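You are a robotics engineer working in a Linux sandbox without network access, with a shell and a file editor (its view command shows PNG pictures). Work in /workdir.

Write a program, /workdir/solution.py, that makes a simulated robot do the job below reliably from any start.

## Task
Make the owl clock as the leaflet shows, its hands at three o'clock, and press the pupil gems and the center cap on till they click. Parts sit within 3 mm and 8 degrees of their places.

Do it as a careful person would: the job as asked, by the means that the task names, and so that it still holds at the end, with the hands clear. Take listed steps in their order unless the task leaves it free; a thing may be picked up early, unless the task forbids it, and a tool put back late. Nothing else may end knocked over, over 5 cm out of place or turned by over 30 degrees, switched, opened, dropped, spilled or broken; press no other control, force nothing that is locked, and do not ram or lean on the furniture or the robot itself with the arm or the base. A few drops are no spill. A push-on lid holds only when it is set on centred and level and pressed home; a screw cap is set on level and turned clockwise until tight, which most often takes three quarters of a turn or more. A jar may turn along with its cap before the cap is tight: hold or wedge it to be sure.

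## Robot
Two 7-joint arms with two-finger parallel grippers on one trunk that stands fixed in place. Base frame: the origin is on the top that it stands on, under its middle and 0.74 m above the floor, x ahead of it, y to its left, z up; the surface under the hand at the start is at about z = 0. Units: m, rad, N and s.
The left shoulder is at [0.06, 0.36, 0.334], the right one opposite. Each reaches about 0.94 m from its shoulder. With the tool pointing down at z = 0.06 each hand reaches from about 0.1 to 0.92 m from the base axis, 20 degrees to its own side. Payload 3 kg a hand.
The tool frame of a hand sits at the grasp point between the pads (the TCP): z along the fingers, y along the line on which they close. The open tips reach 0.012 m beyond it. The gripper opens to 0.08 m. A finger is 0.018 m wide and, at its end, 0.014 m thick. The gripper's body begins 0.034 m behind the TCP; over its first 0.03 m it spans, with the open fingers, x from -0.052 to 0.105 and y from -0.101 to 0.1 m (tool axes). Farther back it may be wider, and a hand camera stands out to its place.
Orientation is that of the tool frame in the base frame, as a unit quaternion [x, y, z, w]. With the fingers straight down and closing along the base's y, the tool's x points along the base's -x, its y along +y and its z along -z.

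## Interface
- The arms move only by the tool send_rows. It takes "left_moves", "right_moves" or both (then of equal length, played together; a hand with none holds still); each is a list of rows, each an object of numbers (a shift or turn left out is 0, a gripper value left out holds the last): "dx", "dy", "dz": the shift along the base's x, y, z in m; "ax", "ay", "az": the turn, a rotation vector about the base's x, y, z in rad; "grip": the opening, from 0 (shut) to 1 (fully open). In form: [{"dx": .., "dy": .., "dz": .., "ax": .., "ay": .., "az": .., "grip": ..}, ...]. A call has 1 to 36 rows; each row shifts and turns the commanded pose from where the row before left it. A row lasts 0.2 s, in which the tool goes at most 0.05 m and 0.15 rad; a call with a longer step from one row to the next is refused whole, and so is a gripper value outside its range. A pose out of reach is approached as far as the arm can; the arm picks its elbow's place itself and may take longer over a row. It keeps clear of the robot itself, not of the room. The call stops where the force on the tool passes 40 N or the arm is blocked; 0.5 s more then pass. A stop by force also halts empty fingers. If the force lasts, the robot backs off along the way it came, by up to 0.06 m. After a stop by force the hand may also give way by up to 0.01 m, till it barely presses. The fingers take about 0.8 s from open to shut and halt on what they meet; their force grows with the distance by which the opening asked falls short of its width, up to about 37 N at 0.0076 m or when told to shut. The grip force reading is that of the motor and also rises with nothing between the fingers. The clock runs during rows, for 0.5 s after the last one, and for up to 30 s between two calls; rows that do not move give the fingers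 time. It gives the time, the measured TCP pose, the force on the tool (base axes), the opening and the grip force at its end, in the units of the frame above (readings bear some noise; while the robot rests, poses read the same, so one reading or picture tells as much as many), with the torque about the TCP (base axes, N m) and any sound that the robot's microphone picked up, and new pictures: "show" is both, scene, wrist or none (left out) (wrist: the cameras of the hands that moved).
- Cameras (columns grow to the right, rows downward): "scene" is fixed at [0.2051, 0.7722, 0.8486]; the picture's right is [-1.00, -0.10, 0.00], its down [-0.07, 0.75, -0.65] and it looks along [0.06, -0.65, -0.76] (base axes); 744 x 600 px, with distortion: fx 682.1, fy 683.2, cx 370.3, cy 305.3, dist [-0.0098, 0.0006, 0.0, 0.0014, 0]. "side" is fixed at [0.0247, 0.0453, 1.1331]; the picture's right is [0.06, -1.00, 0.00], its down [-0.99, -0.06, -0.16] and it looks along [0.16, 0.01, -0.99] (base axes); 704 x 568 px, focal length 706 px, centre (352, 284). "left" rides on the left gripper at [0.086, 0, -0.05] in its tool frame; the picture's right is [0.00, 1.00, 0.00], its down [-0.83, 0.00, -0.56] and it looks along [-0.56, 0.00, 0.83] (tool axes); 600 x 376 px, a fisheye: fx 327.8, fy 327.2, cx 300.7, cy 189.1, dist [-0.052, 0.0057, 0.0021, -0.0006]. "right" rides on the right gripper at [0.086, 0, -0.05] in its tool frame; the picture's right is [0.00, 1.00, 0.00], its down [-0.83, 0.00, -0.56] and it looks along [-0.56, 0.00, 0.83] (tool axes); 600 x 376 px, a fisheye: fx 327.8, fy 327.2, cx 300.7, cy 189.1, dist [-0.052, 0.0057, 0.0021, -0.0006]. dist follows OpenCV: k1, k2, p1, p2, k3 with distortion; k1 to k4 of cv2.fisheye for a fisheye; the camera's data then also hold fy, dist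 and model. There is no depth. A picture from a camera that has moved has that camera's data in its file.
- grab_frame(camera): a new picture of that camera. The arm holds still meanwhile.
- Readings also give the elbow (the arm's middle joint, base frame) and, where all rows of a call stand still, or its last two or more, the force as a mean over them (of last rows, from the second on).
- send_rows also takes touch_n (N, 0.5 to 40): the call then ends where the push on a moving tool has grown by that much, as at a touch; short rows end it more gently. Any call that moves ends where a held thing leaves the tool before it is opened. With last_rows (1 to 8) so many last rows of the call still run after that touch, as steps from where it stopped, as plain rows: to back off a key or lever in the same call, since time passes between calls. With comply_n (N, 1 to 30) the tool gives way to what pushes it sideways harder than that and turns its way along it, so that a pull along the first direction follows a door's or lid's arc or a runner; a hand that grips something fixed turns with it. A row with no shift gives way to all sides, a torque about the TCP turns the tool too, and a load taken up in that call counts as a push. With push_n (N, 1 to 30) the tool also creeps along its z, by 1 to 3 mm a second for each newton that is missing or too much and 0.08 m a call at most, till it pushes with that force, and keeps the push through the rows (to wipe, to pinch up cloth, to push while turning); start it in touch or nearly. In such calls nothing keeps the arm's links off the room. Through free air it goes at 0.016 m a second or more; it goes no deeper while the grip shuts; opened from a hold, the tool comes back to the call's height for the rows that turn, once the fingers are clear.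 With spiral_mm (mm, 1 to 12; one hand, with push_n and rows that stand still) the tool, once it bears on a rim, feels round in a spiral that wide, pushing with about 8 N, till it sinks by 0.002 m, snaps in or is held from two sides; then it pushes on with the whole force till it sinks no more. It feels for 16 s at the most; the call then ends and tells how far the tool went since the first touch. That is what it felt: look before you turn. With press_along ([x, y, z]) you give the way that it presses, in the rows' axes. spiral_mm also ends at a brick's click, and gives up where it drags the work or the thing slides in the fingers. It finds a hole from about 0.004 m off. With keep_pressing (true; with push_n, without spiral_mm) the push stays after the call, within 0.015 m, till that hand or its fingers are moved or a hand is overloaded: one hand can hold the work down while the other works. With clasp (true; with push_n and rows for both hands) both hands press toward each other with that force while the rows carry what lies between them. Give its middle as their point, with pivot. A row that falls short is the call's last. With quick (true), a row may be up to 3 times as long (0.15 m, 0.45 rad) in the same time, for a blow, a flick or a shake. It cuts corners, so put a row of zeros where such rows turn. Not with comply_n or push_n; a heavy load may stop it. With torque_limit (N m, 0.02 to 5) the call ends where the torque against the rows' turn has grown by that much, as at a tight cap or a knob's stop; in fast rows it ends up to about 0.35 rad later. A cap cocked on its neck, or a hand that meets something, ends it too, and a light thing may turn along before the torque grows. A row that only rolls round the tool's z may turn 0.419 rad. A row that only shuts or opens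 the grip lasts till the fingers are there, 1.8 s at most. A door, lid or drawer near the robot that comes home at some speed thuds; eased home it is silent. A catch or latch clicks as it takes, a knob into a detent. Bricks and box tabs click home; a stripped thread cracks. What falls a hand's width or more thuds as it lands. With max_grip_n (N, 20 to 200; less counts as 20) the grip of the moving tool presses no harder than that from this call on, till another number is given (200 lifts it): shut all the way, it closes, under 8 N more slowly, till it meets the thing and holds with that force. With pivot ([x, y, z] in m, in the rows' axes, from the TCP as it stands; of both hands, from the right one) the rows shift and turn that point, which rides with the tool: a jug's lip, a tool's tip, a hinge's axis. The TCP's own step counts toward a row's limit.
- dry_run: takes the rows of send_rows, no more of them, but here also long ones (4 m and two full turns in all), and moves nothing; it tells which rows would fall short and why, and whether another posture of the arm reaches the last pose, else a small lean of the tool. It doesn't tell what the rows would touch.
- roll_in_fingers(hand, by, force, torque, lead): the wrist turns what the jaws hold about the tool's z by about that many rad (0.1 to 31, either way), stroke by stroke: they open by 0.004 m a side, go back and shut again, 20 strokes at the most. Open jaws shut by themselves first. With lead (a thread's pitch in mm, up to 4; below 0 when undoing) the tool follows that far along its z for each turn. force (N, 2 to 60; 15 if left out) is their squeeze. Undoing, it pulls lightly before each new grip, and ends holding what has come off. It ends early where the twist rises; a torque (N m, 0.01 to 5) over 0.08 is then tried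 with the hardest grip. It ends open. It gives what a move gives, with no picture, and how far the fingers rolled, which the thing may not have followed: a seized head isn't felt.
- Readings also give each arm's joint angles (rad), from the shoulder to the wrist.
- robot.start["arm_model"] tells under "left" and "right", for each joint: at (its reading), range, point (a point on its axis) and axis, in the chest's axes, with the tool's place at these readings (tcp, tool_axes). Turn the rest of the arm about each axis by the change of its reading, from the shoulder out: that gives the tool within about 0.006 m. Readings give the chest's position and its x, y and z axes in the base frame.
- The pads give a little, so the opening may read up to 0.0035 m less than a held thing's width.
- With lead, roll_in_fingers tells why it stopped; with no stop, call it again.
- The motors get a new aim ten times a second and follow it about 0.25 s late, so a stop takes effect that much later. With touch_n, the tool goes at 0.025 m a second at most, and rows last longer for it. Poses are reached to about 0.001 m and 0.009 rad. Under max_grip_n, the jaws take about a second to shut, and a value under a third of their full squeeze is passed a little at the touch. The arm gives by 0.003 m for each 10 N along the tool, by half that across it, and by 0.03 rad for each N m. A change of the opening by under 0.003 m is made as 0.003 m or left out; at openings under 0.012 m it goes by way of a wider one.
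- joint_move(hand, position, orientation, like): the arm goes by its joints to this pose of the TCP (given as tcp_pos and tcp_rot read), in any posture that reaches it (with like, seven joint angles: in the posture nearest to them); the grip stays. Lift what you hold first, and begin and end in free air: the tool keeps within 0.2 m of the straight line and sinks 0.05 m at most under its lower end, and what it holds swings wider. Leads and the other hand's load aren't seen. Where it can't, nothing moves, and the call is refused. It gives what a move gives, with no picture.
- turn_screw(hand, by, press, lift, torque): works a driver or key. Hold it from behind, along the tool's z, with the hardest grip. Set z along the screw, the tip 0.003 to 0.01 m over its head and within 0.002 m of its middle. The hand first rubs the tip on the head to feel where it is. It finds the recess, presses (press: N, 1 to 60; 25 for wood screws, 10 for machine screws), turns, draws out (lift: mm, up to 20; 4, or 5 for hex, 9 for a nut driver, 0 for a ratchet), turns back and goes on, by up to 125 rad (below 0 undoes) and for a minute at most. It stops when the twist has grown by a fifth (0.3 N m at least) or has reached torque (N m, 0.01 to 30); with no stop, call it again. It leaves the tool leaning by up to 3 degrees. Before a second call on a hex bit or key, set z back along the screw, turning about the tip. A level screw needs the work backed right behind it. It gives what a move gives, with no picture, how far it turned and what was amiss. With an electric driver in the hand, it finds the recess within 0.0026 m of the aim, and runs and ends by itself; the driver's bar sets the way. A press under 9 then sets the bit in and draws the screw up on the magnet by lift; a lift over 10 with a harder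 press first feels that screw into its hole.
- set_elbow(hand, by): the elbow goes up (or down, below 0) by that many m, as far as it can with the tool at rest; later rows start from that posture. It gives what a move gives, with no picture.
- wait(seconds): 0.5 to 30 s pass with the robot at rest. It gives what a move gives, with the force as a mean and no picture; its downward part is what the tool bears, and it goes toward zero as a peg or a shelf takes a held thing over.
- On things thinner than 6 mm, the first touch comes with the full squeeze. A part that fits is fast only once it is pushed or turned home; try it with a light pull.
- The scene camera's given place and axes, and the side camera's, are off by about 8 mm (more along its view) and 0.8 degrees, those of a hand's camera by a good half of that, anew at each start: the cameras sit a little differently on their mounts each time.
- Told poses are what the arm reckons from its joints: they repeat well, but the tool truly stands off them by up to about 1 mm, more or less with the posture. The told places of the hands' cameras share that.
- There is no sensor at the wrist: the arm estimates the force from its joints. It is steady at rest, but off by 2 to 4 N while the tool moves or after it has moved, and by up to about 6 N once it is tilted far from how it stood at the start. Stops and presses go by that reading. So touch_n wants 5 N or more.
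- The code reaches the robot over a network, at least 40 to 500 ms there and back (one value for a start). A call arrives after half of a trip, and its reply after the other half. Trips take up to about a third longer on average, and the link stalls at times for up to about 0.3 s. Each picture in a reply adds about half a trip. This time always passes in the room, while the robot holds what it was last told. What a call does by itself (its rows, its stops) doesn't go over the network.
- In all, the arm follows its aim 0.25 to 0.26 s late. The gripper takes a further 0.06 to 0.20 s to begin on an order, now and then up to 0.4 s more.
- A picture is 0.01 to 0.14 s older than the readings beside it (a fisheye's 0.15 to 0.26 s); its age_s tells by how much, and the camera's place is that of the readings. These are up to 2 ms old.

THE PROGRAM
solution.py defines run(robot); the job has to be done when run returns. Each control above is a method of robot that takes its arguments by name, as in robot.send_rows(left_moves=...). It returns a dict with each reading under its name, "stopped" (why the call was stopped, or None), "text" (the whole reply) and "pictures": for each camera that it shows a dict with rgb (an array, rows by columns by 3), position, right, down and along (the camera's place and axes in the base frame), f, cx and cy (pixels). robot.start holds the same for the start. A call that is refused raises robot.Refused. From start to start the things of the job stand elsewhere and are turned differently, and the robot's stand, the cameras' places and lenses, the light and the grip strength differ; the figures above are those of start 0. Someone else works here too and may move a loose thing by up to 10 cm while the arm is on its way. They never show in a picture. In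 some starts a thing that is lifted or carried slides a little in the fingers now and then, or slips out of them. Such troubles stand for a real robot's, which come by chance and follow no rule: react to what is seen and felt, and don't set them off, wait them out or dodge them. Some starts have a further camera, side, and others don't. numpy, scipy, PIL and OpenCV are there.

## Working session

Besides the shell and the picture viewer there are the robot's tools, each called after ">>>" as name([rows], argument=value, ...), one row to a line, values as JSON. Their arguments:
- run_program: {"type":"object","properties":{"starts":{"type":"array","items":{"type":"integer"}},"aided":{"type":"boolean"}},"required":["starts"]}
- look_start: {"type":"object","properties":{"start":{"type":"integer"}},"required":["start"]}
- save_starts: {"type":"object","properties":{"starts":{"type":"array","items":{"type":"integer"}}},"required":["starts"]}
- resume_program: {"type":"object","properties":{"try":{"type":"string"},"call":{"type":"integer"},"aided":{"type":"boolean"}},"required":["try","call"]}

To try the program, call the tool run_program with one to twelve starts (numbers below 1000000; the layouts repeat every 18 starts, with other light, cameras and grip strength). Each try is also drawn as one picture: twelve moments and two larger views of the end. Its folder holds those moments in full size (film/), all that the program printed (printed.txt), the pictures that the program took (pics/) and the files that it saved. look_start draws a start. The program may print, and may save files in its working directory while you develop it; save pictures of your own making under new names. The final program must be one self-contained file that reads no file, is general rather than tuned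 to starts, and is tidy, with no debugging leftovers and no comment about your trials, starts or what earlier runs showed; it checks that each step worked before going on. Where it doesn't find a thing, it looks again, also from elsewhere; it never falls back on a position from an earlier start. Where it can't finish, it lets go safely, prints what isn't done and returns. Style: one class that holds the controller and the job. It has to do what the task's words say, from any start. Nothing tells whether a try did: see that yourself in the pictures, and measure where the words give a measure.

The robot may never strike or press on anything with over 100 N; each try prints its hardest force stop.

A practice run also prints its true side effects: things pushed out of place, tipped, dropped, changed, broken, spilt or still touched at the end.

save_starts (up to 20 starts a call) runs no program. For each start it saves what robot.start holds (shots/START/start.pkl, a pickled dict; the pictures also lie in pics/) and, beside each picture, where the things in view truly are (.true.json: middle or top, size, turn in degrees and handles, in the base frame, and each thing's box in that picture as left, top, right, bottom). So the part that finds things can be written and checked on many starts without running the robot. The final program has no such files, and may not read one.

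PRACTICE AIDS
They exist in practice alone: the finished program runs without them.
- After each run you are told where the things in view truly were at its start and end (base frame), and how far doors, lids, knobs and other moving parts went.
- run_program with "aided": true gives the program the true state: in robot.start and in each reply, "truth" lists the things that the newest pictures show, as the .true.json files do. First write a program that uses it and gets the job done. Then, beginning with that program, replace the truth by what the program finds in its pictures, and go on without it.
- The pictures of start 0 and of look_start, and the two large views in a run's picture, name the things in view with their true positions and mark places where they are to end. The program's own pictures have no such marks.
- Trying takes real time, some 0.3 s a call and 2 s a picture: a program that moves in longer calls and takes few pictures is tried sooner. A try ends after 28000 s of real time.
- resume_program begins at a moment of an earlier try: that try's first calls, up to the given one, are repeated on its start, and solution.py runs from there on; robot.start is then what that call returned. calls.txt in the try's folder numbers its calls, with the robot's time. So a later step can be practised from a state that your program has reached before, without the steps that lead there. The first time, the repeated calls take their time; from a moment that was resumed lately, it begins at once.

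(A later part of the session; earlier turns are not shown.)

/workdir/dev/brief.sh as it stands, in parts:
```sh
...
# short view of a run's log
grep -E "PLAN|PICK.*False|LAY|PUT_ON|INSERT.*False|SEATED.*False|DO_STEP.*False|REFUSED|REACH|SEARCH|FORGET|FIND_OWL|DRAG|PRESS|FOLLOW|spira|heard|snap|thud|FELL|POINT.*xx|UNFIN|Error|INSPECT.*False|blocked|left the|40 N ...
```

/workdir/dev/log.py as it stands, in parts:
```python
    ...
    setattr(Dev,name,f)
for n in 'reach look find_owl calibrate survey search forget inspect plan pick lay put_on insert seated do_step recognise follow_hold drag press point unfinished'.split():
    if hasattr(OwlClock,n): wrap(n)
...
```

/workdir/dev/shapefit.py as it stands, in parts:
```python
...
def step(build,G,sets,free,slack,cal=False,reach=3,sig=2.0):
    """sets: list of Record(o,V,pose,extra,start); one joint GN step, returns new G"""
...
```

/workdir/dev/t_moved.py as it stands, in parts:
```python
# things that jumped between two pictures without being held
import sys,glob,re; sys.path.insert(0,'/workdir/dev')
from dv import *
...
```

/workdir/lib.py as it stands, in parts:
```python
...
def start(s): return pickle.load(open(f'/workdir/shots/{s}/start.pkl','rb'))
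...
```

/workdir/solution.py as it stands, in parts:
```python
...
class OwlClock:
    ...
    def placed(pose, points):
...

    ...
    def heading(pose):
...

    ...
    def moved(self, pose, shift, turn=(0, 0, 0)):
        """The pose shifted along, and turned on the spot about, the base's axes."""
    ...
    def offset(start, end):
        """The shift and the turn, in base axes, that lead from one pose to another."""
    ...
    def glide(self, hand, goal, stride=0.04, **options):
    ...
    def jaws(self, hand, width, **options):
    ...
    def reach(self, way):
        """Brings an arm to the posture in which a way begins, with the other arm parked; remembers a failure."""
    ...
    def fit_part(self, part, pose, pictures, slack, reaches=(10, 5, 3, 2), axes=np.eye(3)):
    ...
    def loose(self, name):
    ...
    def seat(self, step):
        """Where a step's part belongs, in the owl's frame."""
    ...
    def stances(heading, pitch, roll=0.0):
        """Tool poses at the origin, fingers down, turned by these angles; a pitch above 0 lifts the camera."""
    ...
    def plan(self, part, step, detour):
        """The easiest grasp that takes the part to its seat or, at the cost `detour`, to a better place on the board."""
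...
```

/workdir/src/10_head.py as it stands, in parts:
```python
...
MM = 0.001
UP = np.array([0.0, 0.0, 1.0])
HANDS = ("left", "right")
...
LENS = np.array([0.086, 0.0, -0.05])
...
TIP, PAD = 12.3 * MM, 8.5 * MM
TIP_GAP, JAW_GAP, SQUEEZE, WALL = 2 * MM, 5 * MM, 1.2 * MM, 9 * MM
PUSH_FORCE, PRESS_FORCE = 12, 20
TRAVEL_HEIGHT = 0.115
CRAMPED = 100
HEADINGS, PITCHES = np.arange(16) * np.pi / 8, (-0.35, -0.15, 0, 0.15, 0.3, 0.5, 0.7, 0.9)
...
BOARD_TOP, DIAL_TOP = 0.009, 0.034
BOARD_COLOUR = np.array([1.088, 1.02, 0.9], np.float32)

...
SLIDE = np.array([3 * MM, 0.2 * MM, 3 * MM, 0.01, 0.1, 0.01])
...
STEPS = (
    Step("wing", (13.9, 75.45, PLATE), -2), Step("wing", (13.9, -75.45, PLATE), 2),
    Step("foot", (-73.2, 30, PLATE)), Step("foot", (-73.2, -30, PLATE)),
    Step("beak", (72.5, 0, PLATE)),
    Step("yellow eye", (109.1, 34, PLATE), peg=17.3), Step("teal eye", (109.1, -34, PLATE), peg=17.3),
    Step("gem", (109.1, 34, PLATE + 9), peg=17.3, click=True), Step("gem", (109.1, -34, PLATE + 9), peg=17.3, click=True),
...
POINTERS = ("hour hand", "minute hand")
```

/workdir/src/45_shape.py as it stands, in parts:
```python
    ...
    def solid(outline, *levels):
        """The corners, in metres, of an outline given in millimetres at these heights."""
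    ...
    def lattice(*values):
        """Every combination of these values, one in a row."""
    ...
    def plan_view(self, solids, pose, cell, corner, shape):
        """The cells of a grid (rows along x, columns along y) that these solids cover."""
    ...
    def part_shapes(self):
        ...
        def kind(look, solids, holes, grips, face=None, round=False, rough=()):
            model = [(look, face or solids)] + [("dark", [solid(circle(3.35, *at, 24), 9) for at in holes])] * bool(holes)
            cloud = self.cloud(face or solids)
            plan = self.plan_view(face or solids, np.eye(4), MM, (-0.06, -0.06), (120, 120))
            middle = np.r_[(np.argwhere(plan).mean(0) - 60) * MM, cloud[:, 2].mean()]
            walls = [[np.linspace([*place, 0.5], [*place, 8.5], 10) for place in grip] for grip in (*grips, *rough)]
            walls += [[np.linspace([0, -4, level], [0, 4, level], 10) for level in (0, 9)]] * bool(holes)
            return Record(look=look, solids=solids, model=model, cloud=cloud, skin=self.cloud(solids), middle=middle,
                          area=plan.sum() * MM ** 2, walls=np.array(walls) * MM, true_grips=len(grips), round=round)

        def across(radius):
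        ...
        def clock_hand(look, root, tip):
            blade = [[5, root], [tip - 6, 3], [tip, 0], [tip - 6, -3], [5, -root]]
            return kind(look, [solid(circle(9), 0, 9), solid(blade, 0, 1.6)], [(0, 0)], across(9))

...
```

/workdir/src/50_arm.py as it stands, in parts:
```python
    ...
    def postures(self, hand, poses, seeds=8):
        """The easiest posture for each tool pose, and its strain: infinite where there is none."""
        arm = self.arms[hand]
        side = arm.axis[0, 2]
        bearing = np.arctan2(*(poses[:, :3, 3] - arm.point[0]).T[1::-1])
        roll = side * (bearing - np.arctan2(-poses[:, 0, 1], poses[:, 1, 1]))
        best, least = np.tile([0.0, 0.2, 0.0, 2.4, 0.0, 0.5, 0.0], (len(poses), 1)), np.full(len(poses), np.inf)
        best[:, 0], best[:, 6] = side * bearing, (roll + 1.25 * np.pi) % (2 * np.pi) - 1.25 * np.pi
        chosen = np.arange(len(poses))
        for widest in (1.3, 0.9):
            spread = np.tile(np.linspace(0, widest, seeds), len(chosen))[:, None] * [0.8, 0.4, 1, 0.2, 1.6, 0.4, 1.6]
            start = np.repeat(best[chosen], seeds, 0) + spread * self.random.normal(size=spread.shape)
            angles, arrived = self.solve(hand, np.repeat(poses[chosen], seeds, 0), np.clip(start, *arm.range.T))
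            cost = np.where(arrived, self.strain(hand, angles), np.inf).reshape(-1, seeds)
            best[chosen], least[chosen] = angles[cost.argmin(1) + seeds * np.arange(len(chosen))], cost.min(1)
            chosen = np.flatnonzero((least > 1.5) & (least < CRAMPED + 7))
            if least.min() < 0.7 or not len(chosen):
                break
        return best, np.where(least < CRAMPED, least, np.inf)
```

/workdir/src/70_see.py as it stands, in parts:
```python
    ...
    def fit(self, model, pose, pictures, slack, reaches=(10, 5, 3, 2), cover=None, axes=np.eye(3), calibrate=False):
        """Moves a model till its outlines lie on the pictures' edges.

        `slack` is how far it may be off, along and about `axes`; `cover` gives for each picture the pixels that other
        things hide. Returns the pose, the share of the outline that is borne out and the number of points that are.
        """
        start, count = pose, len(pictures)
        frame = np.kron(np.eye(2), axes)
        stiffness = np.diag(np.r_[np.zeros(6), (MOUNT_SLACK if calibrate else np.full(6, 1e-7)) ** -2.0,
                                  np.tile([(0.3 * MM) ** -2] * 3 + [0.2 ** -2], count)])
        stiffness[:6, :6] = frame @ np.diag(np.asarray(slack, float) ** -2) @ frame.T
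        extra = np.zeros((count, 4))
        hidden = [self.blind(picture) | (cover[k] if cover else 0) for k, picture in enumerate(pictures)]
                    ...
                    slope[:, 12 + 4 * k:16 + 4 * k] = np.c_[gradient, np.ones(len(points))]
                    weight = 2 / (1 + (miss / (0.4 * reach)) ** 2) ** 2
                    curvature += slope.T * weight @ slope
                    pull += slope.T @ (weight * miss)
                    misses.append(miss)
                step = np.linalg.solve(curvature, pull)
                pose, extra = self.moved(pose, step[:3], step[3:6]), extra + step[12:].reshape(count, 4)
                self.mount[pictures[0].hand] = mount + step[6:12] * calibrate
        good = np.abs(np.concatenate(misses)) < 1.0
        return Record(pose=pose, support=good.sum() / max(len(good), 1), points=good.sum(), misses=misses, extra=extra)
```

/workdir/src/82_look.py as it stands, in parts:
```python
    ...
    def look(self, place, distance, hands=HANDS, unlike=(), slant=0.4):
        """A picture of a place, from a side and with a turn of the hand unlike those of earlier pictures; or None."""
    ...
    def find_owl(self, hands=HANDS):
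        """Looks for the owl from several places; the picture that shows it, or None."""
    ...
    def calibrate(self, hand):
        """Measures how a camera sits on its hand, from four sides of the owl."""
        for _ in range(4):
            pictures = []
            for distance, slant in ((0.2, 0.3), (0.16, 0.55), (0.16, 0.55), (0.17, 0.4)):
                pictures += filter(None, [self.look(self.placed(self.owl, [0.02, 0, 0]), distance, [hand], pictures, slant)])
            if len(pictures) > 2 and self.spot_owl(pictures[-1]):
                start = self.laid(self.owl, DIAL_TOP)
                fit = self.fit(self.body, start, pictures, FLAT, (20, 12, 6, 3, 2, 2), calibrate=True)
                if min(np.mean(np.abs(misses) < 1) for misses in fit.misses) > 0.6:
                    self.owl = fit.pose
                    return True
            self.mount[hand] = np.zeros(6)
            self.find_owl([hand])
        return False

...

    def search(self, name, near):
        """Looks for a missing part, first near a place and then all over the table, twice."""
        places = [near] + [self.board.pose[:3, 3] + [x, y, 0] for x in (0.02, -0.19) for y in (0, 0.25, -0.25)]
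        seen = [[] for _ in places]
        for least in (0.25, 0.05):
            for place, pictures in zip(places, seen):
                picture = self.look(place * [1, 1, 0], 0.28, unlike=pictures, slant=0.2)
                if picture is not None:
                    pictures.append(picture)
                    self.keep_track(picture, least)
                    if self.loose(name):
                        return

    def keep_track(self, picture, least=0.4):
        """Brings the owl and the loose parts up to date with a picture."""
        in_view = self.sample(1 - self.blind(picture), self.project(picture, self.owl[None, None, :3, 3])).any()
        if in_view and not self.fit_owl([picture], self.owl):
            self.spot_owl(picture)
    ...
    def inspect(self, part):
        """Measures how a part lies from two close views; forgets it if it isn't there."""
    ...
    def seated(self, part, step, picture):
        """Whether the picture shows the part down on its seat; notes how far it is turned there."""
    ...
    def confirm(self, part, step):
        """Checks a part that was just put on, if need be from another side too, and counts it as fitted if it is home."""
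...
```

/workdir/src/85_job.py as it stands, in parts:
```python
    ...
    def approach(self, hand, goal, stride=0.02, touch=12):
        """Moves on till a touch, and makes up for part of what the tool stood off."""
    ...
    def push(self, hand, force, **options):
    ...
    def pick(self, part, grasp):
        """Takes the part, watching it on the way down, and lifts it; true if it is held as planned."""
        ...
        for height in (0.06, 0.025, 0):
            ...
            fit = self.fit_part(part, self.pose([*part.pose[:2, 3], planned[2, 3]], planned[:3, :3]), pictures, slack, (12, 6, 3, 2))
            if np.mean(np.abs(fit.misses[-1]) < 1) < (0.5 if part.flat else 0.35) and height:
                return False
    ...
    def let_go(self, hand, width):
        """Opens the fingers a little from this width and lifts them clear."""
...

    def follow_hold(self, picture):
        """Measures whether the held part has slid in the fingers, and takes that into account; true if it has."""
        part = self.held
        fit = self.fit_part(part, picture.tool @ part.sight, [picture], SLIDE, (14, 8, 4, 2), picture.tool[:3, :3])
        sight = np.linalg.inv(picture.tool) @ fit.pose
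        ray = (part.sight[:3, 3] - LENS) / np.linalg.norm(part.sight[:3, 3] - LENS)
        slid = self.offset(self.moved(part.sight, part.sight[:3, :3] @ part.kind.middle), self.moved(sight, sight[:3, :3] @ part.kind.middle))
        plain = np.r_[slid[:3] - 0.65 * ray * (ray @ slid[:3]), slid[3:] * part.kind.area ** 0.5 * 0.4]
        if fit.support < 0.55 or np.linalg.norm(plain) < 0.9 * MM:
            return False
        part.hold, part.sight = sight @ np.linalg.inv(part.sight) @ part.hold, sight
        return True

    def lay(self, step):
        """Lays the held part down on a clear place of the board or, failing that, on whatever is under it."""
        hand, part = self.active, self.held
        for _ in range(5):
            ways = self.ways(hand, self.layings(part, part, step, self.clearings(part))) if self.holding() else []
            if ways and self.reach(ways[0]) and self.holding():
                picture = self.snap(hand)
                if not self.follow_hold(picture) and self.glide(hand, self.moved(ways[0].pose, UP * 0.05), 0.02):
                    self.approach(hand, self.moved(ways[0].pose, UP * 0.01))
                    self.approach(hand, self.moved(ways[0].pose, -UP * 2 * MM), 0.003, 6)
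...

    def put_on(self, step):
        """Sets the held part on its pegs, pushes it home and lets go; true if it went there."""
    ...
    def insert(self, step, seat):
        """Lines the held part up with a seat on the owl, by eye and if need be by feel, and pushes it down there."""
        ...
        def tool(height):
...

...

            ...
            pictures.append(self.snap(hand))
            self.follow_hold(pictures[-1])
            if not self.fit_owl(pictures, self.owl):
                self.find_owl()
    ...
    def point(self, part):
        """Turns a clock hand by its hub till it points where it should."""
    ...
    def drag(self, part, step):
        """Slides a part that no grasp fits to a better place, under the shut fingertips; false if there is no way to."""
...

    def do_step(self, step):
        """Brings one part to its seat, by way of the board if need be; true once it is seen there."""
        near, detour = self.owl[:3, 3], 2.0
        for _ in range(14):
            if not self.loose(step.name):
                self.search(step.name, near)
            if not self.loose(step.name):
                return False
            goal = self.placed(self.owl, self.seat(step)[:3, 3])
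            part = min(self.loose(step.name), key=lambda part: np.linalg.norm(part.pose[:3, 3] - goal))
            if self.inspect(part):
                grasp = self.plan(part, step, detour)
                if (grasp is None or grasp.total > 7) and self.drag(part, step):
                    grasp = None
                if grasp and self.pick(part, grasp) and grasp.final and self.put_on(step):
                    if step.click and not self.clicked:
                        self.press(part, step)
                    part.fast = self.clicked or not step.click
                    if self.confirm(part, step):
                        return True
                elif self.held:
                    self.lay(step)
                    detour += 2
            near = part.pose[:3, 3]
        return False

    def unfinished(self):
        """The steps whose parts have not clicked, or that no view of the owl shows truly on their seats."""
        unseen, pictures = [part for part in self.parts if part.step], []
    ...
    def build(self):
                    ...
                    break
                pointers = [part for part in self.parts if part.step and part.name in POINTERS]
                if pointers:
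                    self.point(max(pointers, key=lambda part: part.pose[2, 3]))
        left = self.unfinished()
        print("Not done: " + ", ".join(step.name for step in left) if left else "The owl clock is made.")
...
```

```bash
cd /workdir && cat > dev/ed.py <<'E'
def sub(f,a,b):
    f='/workdir/src/'+f; s=open(f).read(); assert s.count(a)==1,(f,a,s.count(a)); open(f,'w').write(s.replace(a,b))
def func(f,name,new):
    """replace a whole method"""
    import re
    f='/workdir/src/'+f; s=open(f).read()
    m=re.search(r'(?ms)^    (@staticmethod\n    )?def %s\(.*?(?=^\n    (def |@|# ---)|\Z)'%name,s); assert m,name
    open(f,'w').write(s[:m.start()]+new.strip('\n')+'\n'+s[m.end():])
E
python - <<'E'
import sys; sys.path.insert(0,'/workdir/dev')
from ed import *
sub('45_shape.py','''[(0, 0)], across(9))''','''[(0, 0)], across(8.6)[1::2], rough=across(9.2)[::2])''')
sub('70_see.py','''Returns the pose, the share of the outline that is borne out and the number of points that are.''','''Returns the pose, the share of the outline that is borne out (in all, and in each picture), the number
        of points that are, and by how many pixels each point misses its edge.''')
sub('70_see.py','''        good = np.abs(np.concatenate(misses)) < 1.0
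        return Record(pose=pose, support=good.sum() / max(len(good), 1), points=good.sum(), misses=misses, extra=extra)
''','''        shares = [(np.abs(miss) < 1).sum() / max(len(miss), 1) for miss in misses]
        misses = np.abs(np.concatenate(misses))
        return Record(pose=pose, support=(misses < 1).sum() / max(len(misses), 1), shares=shares, points=(misses < 1).sum(), misses=misses)
''')
sub('82_look.py','''if min(np.mean(np.abs(misses) < 1) for misses in fit.misses) > 0.6:''','''if min(fit.shares) > 0.6:''')
sub('85_job.py','''if np.mean(np.abs(fit.misses[-1]) < 1) < (0.5''','''if fit.shares[-1] < (0.5''')
func('85_job.py','follow_hold','''
    def follow_hold(self, picture):
        """Measures whether the held part has slid in the fingers, and takes that into account; true if it has.

        Of a gem or the cap only two short edges show between the fingers, so both must have moved.
        """
        part = self.held
        expected, axes = picture.tool @ part.sight, picture.tool[:3, :3]
        if part.kind.small:
            misses = self.fit_part(part, expected, [picture], SLIDE / 100, (4,), axes).misses
            if (misses < 2.5).sum() > 0.3 * len(misses):
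                return False
        fit = self.fit_part(part, expected, [picture], SLIDE, (14, 8, 4, 2), axes)
        sight = np.linalg.inv(picture.tool) @ fit.pose
        ray = (part.sight[:3, 3] - LENS) / np.linalg.norm(part.sight[:3, 3] - LENS)
        slid = self.offset(self.moved(part.sight, part.sight[:3, :3] @ part.kind.middle), self.moved(sight, sight[:3, :3] @ part.kind.middle))
        plain = np.r_[slid[:3] - 0.65 * ray * (ray @ slid[:3]), slid[3:] * part.kind.area ** 0.5 * 0.4]
        if fit.support < 0.55 or np.linalg.norm(plain) < 0.9 * MM:
            return False
        part.hold, part.sight = sight @ np.linalg.inv(part.sight) @ part.hold, sight
        return True
''')
sub('45_shape.py','true_grips=len(grips), round=round)','true_grips=len(grips), round=round, small=not holes)')
sub('85_job.py','''        hand, part = self.active, self.held
        for _ in range(4):
''','''        hand, part = self.active, self.held
        for _ in range(1 if part.kind.small else 4):
''')
sub('85_job.py','''            self.follow_hold(pictures[-1])
            if not self.fit_owl''','''            if self.follow_hold(pictures[-1]) and part.kind.small:
                return False
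            if not self.fit_owl''')
func('85_job.py','press','''
    def hover(self, place, headings):
        """Brings a hand over a place, fingers down and with one of these headings; its pose at that place, or None."""
        poses = self.stances(headings, 0)
        poses[:, :3, 3] = place
        options = [Record(pose=pose, cost=0.1 * (1 + pose[0, 0])) for pose in poses]
        ways = [way for hand in HANDS for way in self.ways(hand, options)]
        way = min(ways, key=lambda way: way.total + (way.hand != self.active), default=None)
        return way.pose if way and self.reach(way) else None

    def press(self, part, step):
        """Presses a part on its seat with the shut fingertips till it clicks, if they feel it there."""
        top = self.placed(self.owl @ self.seat(step), UP * (part.kind.skin[:, 2].max() + TIP))
        for _ in range(2):
            pose = None if self.clicked else self.hover(top, HEADINGS)
            if pose is not None:
                self.jaws(self.active, 0)
                self.approach(self.active, self.moved(pose, UP * 8 * MM))
                self.approach(self.active, self.moved(pose, -UP * 4 * MM), 0.003, 8)
                if self.offset(pose, self.tool(self.active))[2] > -2 * MM:
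                    self.push(self.active, PUSH_FORCE)
                    self.push(self.active, PUSH_FORCE + PRESS_FORCE)
                self.glide(self.active, self.moved(self.aim[self.active], UP * 0.049), 0.025)
''')
func('85_job.py','point','''
    def guide(self, place, headings, width, moves):
        """Grips an upright hub or shaft from above, takes it through these shifts and turns, and lets go."""
        pose = self.hover(place, headings)
        if pose is not None:
            self.jaws(self.active, width + 2 * JAW_GAP)
            if self.glide(self.active, self.moved(pose, UP * 0.035), 0.02) and self.approach(self.active, pose):
                self.jaws(self.active, 0)
                all(self.glide(self.active, self.moved(pose, shift, UP * turn), 0.005, touch_n=20) for shift, turn in moves)
            self.let_go(self.active, width)

    def set_time(self):
        """Turns the clock hands that are on the shaft, by the flats of their hubs, till they point where they should."""
        stack = [part for step in STEPS for part in self.parts if part.step is step and not any(step.place[:2])]
        pointers, pictures = [part for part in stack if part.name in POINTERS], []
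        for _ in range(10 * bool(pointers)):
            pictures = list(filter(None, [self.look(self.owl[:3, 3], 0.18, unlike=pictures, slant=0.15)]))
            if not pictures or not all([self.seated(part, part.step, pictures[0]) for part in pointers]):
                continue
            part = next((part for part in pointers if abs(part.askew) > 0.07), None)
            if part is None:
                break
            headings = self.heading(part.pose) + part.askew + HEADINGS[1::2]
            if part is not pointers[-1]:
                headings = headings[np.abs(np.cos(headings - self.heading(pointers[-1].pose) - pointers[-1].askew)) > 0.85]
            lift = UP * 1.5 * MM * (part is stack[-1])
            self.guide(self.placed(part.pose, UP * (3.3 * MM + TIP)), headings, 18 * MM, [(lift, 0), (lift, -np.clip(part.askew, -1, 1))])

    def make_room(self, points):
        """Slides the owl by its shaft, if it overhangs these points, to where it leaves them and the loose parts free."""
        cell, corner = 2 * MM, self.owl[:2, 3] - 0.5
        gaps = cv2.distanceTransform(1 - self.plan_view(self.body[0][1], self.owl, cell, corner, (500, 500)), cv2.DIST_L2, 5) * cell

        def gap(points, shift):
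            cells = np.clip((points[:, :2] - shift[:2] - corner) / cell, 0, 499).astype(int)
            return min(gaps[cells[:, 0], cells[:, 1]].min(), 0.025)

        skins = [self.placed(part.pose, part.kind.skin) for part in self.parts if not part.step]
        home = (self.placed(self.board.pose, OWL_HOME) - self.owl[:3, 3]) * [1, 1, 0]
        shift = max(home + self.solid(self.lattice(np.arange(-45, 20, 15), np.arange(-45, 50, 15)), 0),
                    key=lambda shift: 3 * gap(points, shift) + sum(gap(skin, shift) for skin in skins) - 0.1 * np.linalg.norm(shift - home))
        if gap(points, 0 * shift) > 0.012 or np.linalg.norm(shift) < 0.012 or self.find_owl() is None:
            return False
        self.guide(self.placed(self.owl, UP * (20 * MM + TIP)), HEADINGS, 8 * MM, [(shift, 0)])
        return self.find_owl() is not None
''')
sub('10_head.py','''BOARD_COLOUR =''','''OWL_HOME = np.array([-0.034, 0.0, 0.0])
BOARD_COLOUR =''')
func('85_job.py','do_step','''
    def do_step(self, step):
        """Brings one part to its seat, by way of the board if need be; true once it is seen there."""
        near, detour = self.owl[:3, 3], 2.0
        for _ in range(14):
            if not self.loose(step.name):
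                self.search(step.name, near)
            if not self.loose(step.name):
                return False
            goal = self.placed(self.owl, self.seat(step)[:3, 3])
            part = min(self.loose(step.name), key=lambda part: np.linalg.norm(part.pose[:3, 3] - goal))
            found = self.inspect(part)
            grasp = self.plan(part, step, detour) if found else None
            if grasp is None or grasp.total > AWKWARD:
                if self.make_room(self.placed(part.pose, part.kind.skin)) or found and self.drag(part, step):
                    grasp = None
            if grasp and self.pick(part, grasp) and grasp.final and self.put_on(step):
                if step.click and not self.clicked:
                    self.press(part, step)
                part.fast = self.clicked or not step.click
                if self.confirm(part, step):
                    return True
            elif self.held:
                self.lay(step)
                detour += 2
            near = part.pose[:3, 3]
        return False
''')
sub('10_head.py','CRAMPED = 100','AWKWARD, CRAMPED = 7, 100')
sub('50_arm.py','CRAMPED + 7','CRAMPED + AWKWARD')
sub('85_job.py','''                pointers = [part for part in self.parts if part.step and part.name in POINTERS]
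                if pointers:
                    self.point(max(pointers, key=lambda part: part.pose[2, 3]))
''','''                self.set_time()
''')
func('82_look.py','search','''
    def search(self, name, near):
        """Looks for a missing part near a place and all over the table, then again with the owl slid away from there."""
        places = [near] + [self.board.pose[:3, 3] + [x, y, 0] for x in (0.02, -0.19) for y in (0, 0.25, -0.25)]
        seen = [[] for _ in places]
        for again, least in enumerate((0.25, 0.05)):
            if again:
                way = near - self.owl[:3, 3]
                self.make_room(self.owl[None, :3, 3] + 0.07 * way / max(np.linalg.norm(way), 0.07))
            for place, pictures in zip(places, seen):
                picture = self.look(place * [1, 1, 0], 0.28, unlike=pictures, slant=0.2)
                if picture is not None:
                    pictures.append(picture)
                    self.keep_track(picture, least)
                    if self.loose(name):
                        return
''')
E
sed -i 's/drag press point unfinished/drag press make_room guide set_time unfinished/' dev/log.py; sed -i 's/POINT.\*xx/MAKE_ROOM.*True|GUIDE/' dev/brief.sh
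./build.sh dev/log.py && python -c "import ast;ast.parse(open('solution.py').read())"; grep -n "misses\|\.extra" src/*.py | cut -c1-140; grep -n "#2[0-9][0-9] \(DO_STEP\|SEARCH\)" runs/014_start27/log.txt
```

```text
src/70_see.py:129:        of points that are, and by how many pixels each point misses its edge.
src/70_see.py:148:                misses = []
src/70_see.py:160:                    misses.append(miss)
src/70_see.py:164:        shares = [(np.abs(miss) < 1).sum() / max(len(miss), 1) for miss in misses]
src/70_see.py:165:        misses = np.abs(np.concatenate(misses))
src/70_see.py:166:        return Record(pose=pose, support=(misses < 1).sum() / max(len(misses), 1), shares=shares, points=(misses < 1).sum(
src/85_job.py:66:            misses = self.fit_part(part, expected, [picture], SLIDE / 100, (4,), axes).misses
src/85_job.py:67:            if (misses < 2.5).sum() > 0.3 * len(misses):
152: 292 #214 DO_STEP foot -> True
161: 382 #269 DO_STEP beak -> False
```

>>> run_program(starts=[27,22,24,31,37,41,44,46,53], aided=true)

```text
start 27: the program ran to its end; ended at 949 s after 756 calls; force stops 0; side effects: none; picture: runs/015_start27/film.png
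truly, at the start (base frame, m): owl clock body middle [0.325, 0.08, 0.036], turned -90.0 degrees; owl wing middle [0.424, 0.394, 0.014], turned -29.0 degrees; yellow eye disc middle [0.394, -0.074, 0.014], turned 6.0 degrees; owl foot middle [0.262, 0.205, 0.014], turned 14.0 degrees; owl wing middle [0.417, -0.181, 0.014], turned -6.0 degrees; teal eye disc middle [0.39, 0.217, 0.014], turned -166.0 degrees; owl foot middle [0.137, 0.205, 0.005], turned 138.0 degrees; owl beak middle [0.319, -0.07, 0.014], turned -70.0 degrees; hour hand middle [0.164, -0.053, 0.014], turned 105.0 degrees; minute hand middle [0.077, -0.094, 0.005], turned 40.0 degrees; pupil gem middle [0.31, 0.225, 0.016], turned -90.0 degrees; pupil gem middle [0.303, 0.304, 0.016], turned 38.0 degrees; center cap middle [0.32, -0.125, 0.016], turned -90.0 degrees; owl clock leaflet middle [0.6, 0.077, 0.133], turned -91.0 degrees; beige project board middle [0.325, 0.08, 0.005], turned -90.0 degrees
truly, at the end (base frame, m): owl clock body middle [0.323, 0.08, 0.036], turned -91.0 degrees; owl wing middle [0.3, 0.157, 0.039], turned -93.0 degrees; yellow eye disc middle [0.398, 0.114, 0.039], turned -37.0 degrees; owl foot middle [0.212, 0.112, 0.039], turned -90.0 degrees; owl wing middle [0.297, 0.006, 0.039], turned -89.0 degrees; teal eye disc middle [0.397, 0.046, 0.039], turned 89.0 degrees; owl foot middle [0.212, 0.053, 0.039], turned -91.0 degrees; owl beak middle [0.36, 0.08, 0.039], turned -91.0 degrees; hour hand middle [0.288, 0.071, 0.04], turned 179.0 degrees; minute hand middle [0.306, 0.081, 0.049], turned 89.0 degrees; pupil gem middle [0.398, 0.114, 0.05], turned 176.0 degrees; pupil gem middle [0.397, 0.046, 0.05], turned -140.0 degrees; center cap middle [0.289, 0.081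, 0.061], turned -1.0 degrees
Not done: minute hand

start 22: the program ran to its end; ended at 749 s after 598 calls; force stops 0; side effects: none; picture: runs/015_start22/film.png
truly, at the start (base frame, m): owl clock body middle [0.325, -0.02, 0.036], turned -90.0 degrees; owl wing middle [0.382, 0.271, 0.014], turned -48.0 degrees; yellow eye disc middle [0.43, -0.177, 0.014], turned 34.0 degrees; owl foot middle [0.162, -0.124, 0.013], turned -169.0 degrees; owl wing middle [0.374, -0.35, 0.014], turned 171.0 degrees; teal eye disc middle [0.375, 0.12, 0.014], turned -65.0 degrees; owl foot middle [0.199, 0.189, 0.014], turned -123.0 degrees; owl beak middle [0.319, -0.171, 0.014], turned -70.0 degrees; hour hand middle [0.206, -0.167, 0.014], turned -98.0 degrees; minute hand middle [0.172, -0.223, 0.014], turned 173.0 degrees; pupil gem middle [0.276, 0.098, 0.016], turned -41.0 degrees; pupil gem middle [0.311, 0.134, 0.016], turned 86.0 degrees; center cap middle [0.32, -0.225, 0.016], turned -90.0 degrees; owl clock leaflet middle [0.595, -0.02, 0.133], turned -90.0 degrees; beige project board middle [0.325, -0.02, 0.005], turned -90.0 degrees
truly, at the end (base frame, m): owl clock body middle [0.325, -0.02, 0.036], turned -90.0 degrees; owl wing middle [0.301, 0.055, 0.039], turned -92.0 degrees; yellow eye disc middle [0.4, 0.014, 0.039], turned 64.0 degrees; owl foot middle [0.213, -0.05, 0.039], turned -90.0 degrees; owl wing middle [0.3, -0.096, 0.039], turned -88.0 degrees; teal eye disc middle [0.399, -0.054, 0.039], turned -59.0 degrees; owl foot middle [0.214, 0.01, 0.039], turned -90.0 degrees; owl beak middle [0.362, -0.02, 0.039], turned -90.0 degrees; hour hand middle [0.29, -0.031, 0.04], turned 179.0 degrees; minute hand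 middle [0.308, -0.02, 0.049], turned -89.0 degrees; pupil gem middle [0.399, -0.054, 0.05], turned -112.0 degrees; pupil gem middle [0.399, 0.014, 0.05], turned 23.0 degrees; center cap middle [0.29, -0.02, 0.061], turned -21.0 degrees
The owl clock is made.

start 24: the program ran to its end; ended at 929 s after 716 calls; force stops 1, the hardest at 40 N; side effects: none; picture: runs/015_start24/film.png
truly, at the start (base frame, m): owl clock body middle [0.325, -0.02, 0.036], turned -90.0 degrees; owl wing middle [0.337, 0.29, 0.014], turned 0.0 degrees; yellow eye disc middle [0.435, -0.222, 0.014], turned -13.0 degrees; owl foot middle [0.247, 0.315, 0.012], turned -162.0 degrees; owl wing middle [0.416, -0.35, 0.014], turned -26.0 degrees; teal eye disc middle [0.405, 0.186, 0.014], turned 83.0 degrees; owl foot middle [0.174, 0.247, 0.014], turned 30.0 degrees; owl beak middle [0.319, -0.171, 0.014], turned -70.0 degrees; hour hand middle [0.127, -0.138, 0.005], turned -124.0 degrees; minute hand middle [0.08, -0.247, 0.005], turned 117.0 degrees; pupil gem middle [0.305, 0.099, 0.016], turned -19.0 degrees; pupil gem middle [0.274, 0.159, 0.016], turned 126.0 degrees; center cap middle [0.336, -0.233, 0.016], turned -49.0 degrees; owl clock leaflet middle [0.595, -0.02, 0.133], turned -90.0 degrees
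truly, at the end (base frame, m): owl clock body middle [0.324, -0.02, 0.036], turned -91.0 degrees; owl wing middle [0.301, 0.056, 0.039], turned -93.0 degrees; yellow eye disc middle [0.399, 0.013, 0.039], turned 26.0 degrees; owl foot middle [0.212, -0.048, 0.039], turned -91.0 degrees; owl wing middle [0.299, -0.095, 0.039], turned -89.0 degrees; teal eye disc middle [0.399, -0.054, 0.039], turned 30.0 degrees; owl foot middle [0.214, 0.012, 0.039], turned -90.0 degrees; owl beak middle [0.361, -0.02, 0.039], turned -91.0 degrees; hour hand middle [0.29, -0.03, 0.04], turned 180.0 degrees; minute hand middle [0.307, -0.019, 0.049], turned -90.0 degrees; pupil gem middle [0.399, 0.014, 0.05], turned 66.0 degrees; pupil gem middle [0.398, -0.054, 0.05], turned 53.0 degrees; center cap middle [0.29, -0.019, 0.061], turned 30.0 degrees
The owl clock is made.

start 31: the program ran to its end; ended at 772 s after 602 calls; force stops 0; side effects: none; picture: runs/015_start31/film.png
truly, at the start (base frame, m): owl clock body middle [0.325, -0.02, 0.036], turned -90.0 degrees; owl wing middle [0.405, 0.322, 0.012], turned 169.0 degrees; yellow eye disc middle [0.436, -0.155, 0.014], turned 89.0 degrees; owl foot middle [0.146, 0.015, 0.005], turned 173.0 degrees; owl wing middle [0.432, -0.308, 0.014], turned -34.0 degrees; teal eye disc middle [0.316, 0.174, 0.014], turned -131.0 degrees; owl foot middle [0.179, 0.229, 0.014], turned 36.0 degrees; owl beak middle [0.319, -0.17, 0.014], turned -70.0 degrees; hour hand middle [0.15, -0.074, 0.009], turned 98.0 degrees; minute hand middle [0.252, -0.168, 0.014], turned 146.0 degrees; pupil gem middle [0.288, 0.112, 0.016], turned 140.0 degrees; pupil gem middle [0.303, 0.27, 0.016], turned 109.0 degrees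; center cap middle [0.32, -0.225, 0.016], turned -90.0 degrees; owl clock leaflet middle [0.595, -0.02, 0.133], turned -90.0 degrees; beige project board middle [0.325, -0.02, 0.005], turned -90.0 degrees
truly, at the end (base frame, m): owl clock body middle [0.324, -0.021, 0.036], turned -90.0 degrees; owl wing middle [0.299, 0.055, 0.039], turned -92.0 degrees; yellow eye disc middle [0.398, 0.013, 0.039], turned 106.0 degrees; owl foot middle [0.212, 0.01, 0.039], turned -90.0 degrees; owl wing middle [0.298, -0.096, 0.039], turned -88.0 degrees; teal eye disc middle [0.397, -0.055, 0.039], turned 105.0 degrees; owl foot middle [0.212, -0.05, 0.039], turned -90.0 degrees; owl beak middle [0.36, -0.021, 0.039], turned -90.0 degrees; hour hand middle [0.289, -0.031, 0.04], turned 179.0 degrees; minute hand middle [0.306, -0.021, 0.049], turned -91.0 degrees; pupil gem middle [0.398, 0.013, 0.05], turned 65.0 degrees; pupil gem middle [0.398, -0.055, 0.05], turned -165.0 degrees; center cap middle [0.289, -0.02, 0.061], turned -26.0 degrees
The owl clock is made.

start 37: the program ran to its end; ended at 1059 s after 681 calls; force stops 0; side effects: none; picture: runs/015_start37/film.png
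truly, at the start (base frame, m): owl clock body middle [0.325, -0.02, 0.036], turned -90.0 degrees; owl wing middle [0.297, 0.234, 0.014], turned 104.0 degrees; yellow eye disc middle [0.4, -0.195, 0.014], turned -90.0 degrees; owl foot middle [0.127, 0.018, 0.005], turned 95.0 degrees; owl wing middle [0.379, -0.282, 0.014], turned -105.0 degrees; teal eye disc middle [0.4, 0.155, 0.014], turned -90.0 degrees; owl foot middle [0.188, 0.272, 0.014], turned -166.0 degrees; owl beak middle [0.319, -0.171, 0.014], turned -70.0 degrees; hour hand middle [0.153, -0.195, 0.006], turned 85.0 degrees; minute hand middle [0.254, -0.289, 0.014], turned -172.0 degrees; pupil gem middle [0.31, 0.125, 0.016], turned -90.0 degrees; pupil gem middle [0.273, 0.148, 0.016], turned 120.0 degrees; center cap middle [0.348, -0.212, 0.016], turned -173.0 degrees; owl clock leaflet middle [0.595, -0.02, 0.133], turned -90.0 degrees; beige project board middle [0.325, -0.02, 0.005], turned -90.0 degrees
truly, at the end (base frame, m): owl clock body middle [0.332, -0.024, 0.036], turned -93.0 degrees; owl wing middle [0.31, 0.053, 0.039], turned -94.0 degrees; yellow eye disc middle [0.407, 0.007, 0.039], turned -29.0 degrees; owl foot middle [0.222, 0.011, 0.039], turned -93.0 degrees; owl wing middle [0.303, -0.097, 0.039], turned -91.0 degrees; teal eye disc middle [0.404, -0.061, 0.039], turned -25.0 degrees; owl foot middle [0.22, -0.048, 0.039], turned -93.0 degrees; owl beak middle [0.369, -0.025, 0.039], turned -93.0 degrees; hour hand middle [0.297, -0.032, 0.04], turned 177.0 degrees; minute hand middle [0.314, -0.022, 0.049], turned -91.0 degrees; pupil gem middle [0.407, 0.007, 0.05], turned -150.0 degrees; pupil gem middle [0.404, -0.061, 0.05], turned 45.0 degrees; center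 cap middle [0.297, -0.022, 0.061], turned -115.0 degrees
The owl clock is made.

start 41: the program ran to its end; ended at 778 s after 614 calls; force stops 0; side effects: none; picture: runs/015_start41/film.png
truly, at the start (base frame, m): owl clock body middle [0.325, 0.08, 0.036], turned -90.0 degrees; owl wing middle [0.439, 0.335, 0.014], turned 89.0 degrees; yellow eye disc middle [0.429, -0.072, 0.014], turned 125.0 degrees; owl foot middle [0.035, 0.223, 0.005], turned -54.0 degrees; owl wing middle [0.377, -0.233, 0.014], turned -157.0 degrees; teal eye disc middle [0.424, 0.256, 0.014], turned -7.0 degrees; owl foot middle [0.138, 0.24, 0.005], turned -41.0 degrees; owl beak middle [0.362, -0.115, 0.014], turned 178.0 degrees; hour hand middle [0.178, -0.049, 0.014], turned 102.0 degrees; minute hand middle [0.153, -0.135, 0.01], turned 50.0 degrees; pupil gem middle [0.31, 0.225, 0.016], turned -90.0 degrees; pupil gem middle [0.272, 0.269, 0.016], turned 77.0 degrees; center cap middle [0.32, -0.125, 0.016], turned -90.0 degrees; owl clock leaflet middle [0.596, 0.064, 0.133], turned -90.0 degrees; beige project board middle [0.325, 0.08, 0.005], turned -90.0 degrees
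truly, at the end (base frame, m): owl clock body middle [0.327, 0.077, 0.036], turned -89.0 degrees; owl wing middle [0.302, 0.152, 0.039], turned -91.0 degrees; yellow eye disc middle [0.401, 0.112, 0.039], turned 171.0 degrees; owl foot middle [0.216, 0.046, 0.039], turned -89.0 degrees; owl wing middle [0.303, 0.002, 0.039], turned -88.0 degrees; teal eye disc middle [0.402, 0.044, 0.039], turned -100.0 degrees; owl foot middle [0.216, 0.106, 0.039], turned -89.0 degrees; owl beak middle [0.363, 0.077, 0.039], turned -89.0 degrees; hour hand middle [0.293, 0.067, 0.04], turned -175.0 degrees; minute hand middle [0.309, 0.077, 0.049], turned -89.0 degrees; pupil gem middle [0.401, 0.112, 0.05], turned -158.0 degrees; pupil gem middle [0.401, 0.044, 0.05], turned -37.0 degrees; center cap middle [0.292, 0.077, 0.061], turned -17.0 degrees
The owl clock is made.

start 44: the program ran to its end; ended at 973 s after 691 calls; force stops 0; side effects: none; picture: runs/015_start44/film.png
truly, at the start (base frame, m): owl clock body middle [0.325, -0.02, 0.036], turned -90.0 degrees; owl wing middle [0.297, 0.316, 0.013], turned -12.0 degrees; yellow eye disc middle [0.4, -0.195, 0.014], turned -90.0 degrees; owl foot middle [0.129, 0.107, 0.005], turned -78.0 degrees; owl wing middle [0.347, -0.338, 0.014], turned 125.0 degrees; teal eye disc middle [0.414, 0.199, 0.014], turned -63.0 degrees; owl foot middle [0.208, 0.271, 0.014], turned 65.0 degrees; owl beak middle [0.465, -0.172, 0.014], turned 128.0 degrees; hour hand middle [0.152, -0.177, 0.01], turned 72.0 degrees; minute hand middle [0.163, -0.245, 0.013], turned -153.0 degrees; pupil gem middle [0.294, 0.116, 0.016], turned -169.0 degrees; pupil gem middle [0.278, 0.154, 0.016], turned -126.0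 degrees; center cap middle [0.32, -0.225, 0.016], turned -90.0 degrees; owl clock leaflet middle [0.599, -0.025, 0.133], turned -90.0 degrees; beige project board middle [0.325, -0.02, 0.005], turned -90.0 degrees
truly, at the end (base frame, m): owl clock body middle [0.325, -0.022, 0.036], turned -90.0 degrees; owl wing middle [0.301, 0.054, 0.039], turned -92.0 degrees; yellow eye disc middle [0.4, 0.012, 0.039], turned -158.0 degrees; owl foot middle [0.214, 0.008, 0.039], turned -90.0 degrees; owl wing middle [0.3, -0.097, 0.039], turned -88.0 degrees; teal eye disc middle [0.399, -0.056, 0.039], turned -175.0 degrees; owl foot middle [0.214, -0.052, 0.039], turned -90.0 degrees; owl beak middle [0.362, -0.022, 0.039], turned -90.0 degrees; hour hand middle [0.291, -0.032, 0.04], turned 180.0 degrees; minute hand middle [0.308, -0.022, 0.049], turned -90.0 degrees; pupil gem middle [0.4, 0.012, 0.05], turned 122.0 degrees; pupil gem middle [0.4, -0.056, 0.05], turned 165.0 degrees; center cap middle [0.291, -0.022, 0.061], turned -35.0 degrees
The owl clock is made.

start 46: the program ran to its end; ended at 827 s after 546 calls; force stops 0; side effects: none; picture: runs/015_start46/film.png
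truly, at the start (base frame, m): owl clock body middle [0.325, -0.02, 0.036], turned -90.0 degrees; owl wing middle [0.387, 0.273, 0.014], turned -132.0 degrees; yellow eye disc middle [0.441, -0.219, 0.014], turned -166.0 degrees; owl foot middle [0.115, 0.147, 0.005], turned -76.0 degrees; owl wing middle [0.38, -0.31, 0.014], turned 116.0 degrees; teal eye disc middle [0.422, 0.136, 0.014], turned -128.0 degrees; owl foot middle [0.23, 0.253, 0.014], turned 167.0 degrees; owl beak middle [0.319, -0.171, 0.014], turned -70.0 degrees; hour hand middle [0.061, -0.168, 0.005], turned 103.0 degrees; minute hand middle [0.272, -0.229, 0.014], turned -150.0 degrees; pupil gem middle [0.31, 0.125, 0.016], turned -90.0 degrees; pupil gem middle [0.281, 0.165, 0.016], turned 28.0 degrees; center cap middle [0.34, -0.219, 0.016], turned -94.0 degrees; owl clock leaflet middle [0.595, -0.02, 0.133], turned -90.0 degrees; beige project board middle [0.325, -0.02, 0.005], turned -90.0 degrees
truly, at the end (base frame, m): owl clock body middle [0.324, -0.021, 0.036], turned -91.0 degrees; owl wing middle [0.3, 0.056, 0.039], turned -93.0 degrees; yellow eye disc middle [0.399, 0.012, 0.039], turned -136.0 degrees; owl foot middle [0.213, 0.01, 0.039], turned -90.0 degrees; owl wing middle [0.298, -0.096, 0.039], turned -89.0 degrees; teal eye disc middle [0.398, -0.056, 0.039], turned -143.0 degrees; owl foot middle [0.212, -0.049, 0.039], turned -91.0 degrees; owl beak middle [0.361, -0.021, 0.039], turned -91.0 degrees; hour hand middle [0.289, -0.031, 0.04], turned 179.0 degrees; minute hand middle [0.306, -0.02, 0.049], turned -90.0 degrees; pupil gem middle [0.398, 0.013, 0.05], turned -154.0 degrees; pupil gem middle [0.398, -0.055, 0.05], turned -44.0 degrees; center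 cap middle [0.289, -0.02, 0.061], turned -14.0 degrees
The owl clock is made.

start 53: the program ran to its end; ended at 809 s after 630 calls; force stops 0; side effects: none; picture: runs/015_start53/film.png
truly, at the start (base frame, m): owl clock body middle [0.325, 0.08, 0.036], turned -90.0 degrees; owl wing middle [0.359, 0.411, 0.013], turned 13.0 degrees; yellow eye disc middle [0.431, -0.114, 0.014], turned -14.0 degrees; owl foot middle [0.082, 0.186, 0.005], turned 98.0 degrees; owl wing middle [0.384, -0.218, 0.014], turned -62.0 degrees; teal eye disc middle [0.4, 0.255, 0.014], turned -90.0 degrees; owl foot middle [0.251, 0.33, 0.014], turned -52.0 degrees; owl beak middle [0.319, -0.071, 0.014], turned -70.0 degrees; hour hand middle [0.229, -0.076, 0.014], turned -21.0 degrees; minute hand middle [0.279, -0.269, 0.006], turned 170.0 degrees; pupil gem middle [0.31, 0.225, 0.016], turned -90.0 degrees; pupil gem middle [0.31, 0.28, 0.016], turned -90.0 degrees; center cap middle [0.32, -0.125, 0.016], turned -90.0 degrees; owl clock leaflet middle [0.595, 0.08, 0.133], turned -90.0 degrees; beige project board middle [0.325, 0.08, 0.005], turned -90.0 degrees
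truly, at the end (base frame, m): owl clock body middle [0.324, 0.079, 0.036], turned -90.0 degrees; owl wing middle [0.299, 0.155, 0.039], turned -92.0 degrees; yellow eye disc middle [0.398, 0.114, 0.039], turned 14.0 degrees; owl foot middle [0.212, 0.11, 0.039], turned -90.0 degrees; owl wing middle [0.299, 0.004, 0.039], turned -88.0 degrees; teal eye disc middle [0.398, 0.045, 0.039], turned 165.0 degrees; owl foot middle [0.212, 0.049, 0.039], turned -90.0 degrees; owl beak middle [0.36, 0.079, 0.039], turned -90.0 degrees; hour hand middle [0.288, 0.069, 0.04], turned 178.0 degrees; minute hand middle [0.306, 0.079, 0.049], turned -92.0 degrees; pupil gem middle [0.398, 0.114, 0.05], turned -157.0 degrees; pupil gem middle [0.398, 0.046, 0.05], turned -21.0 degrees; center cap middle [0.289, 0.079, 0.061], turned -48.0 degrees
The owl clock is made.
```

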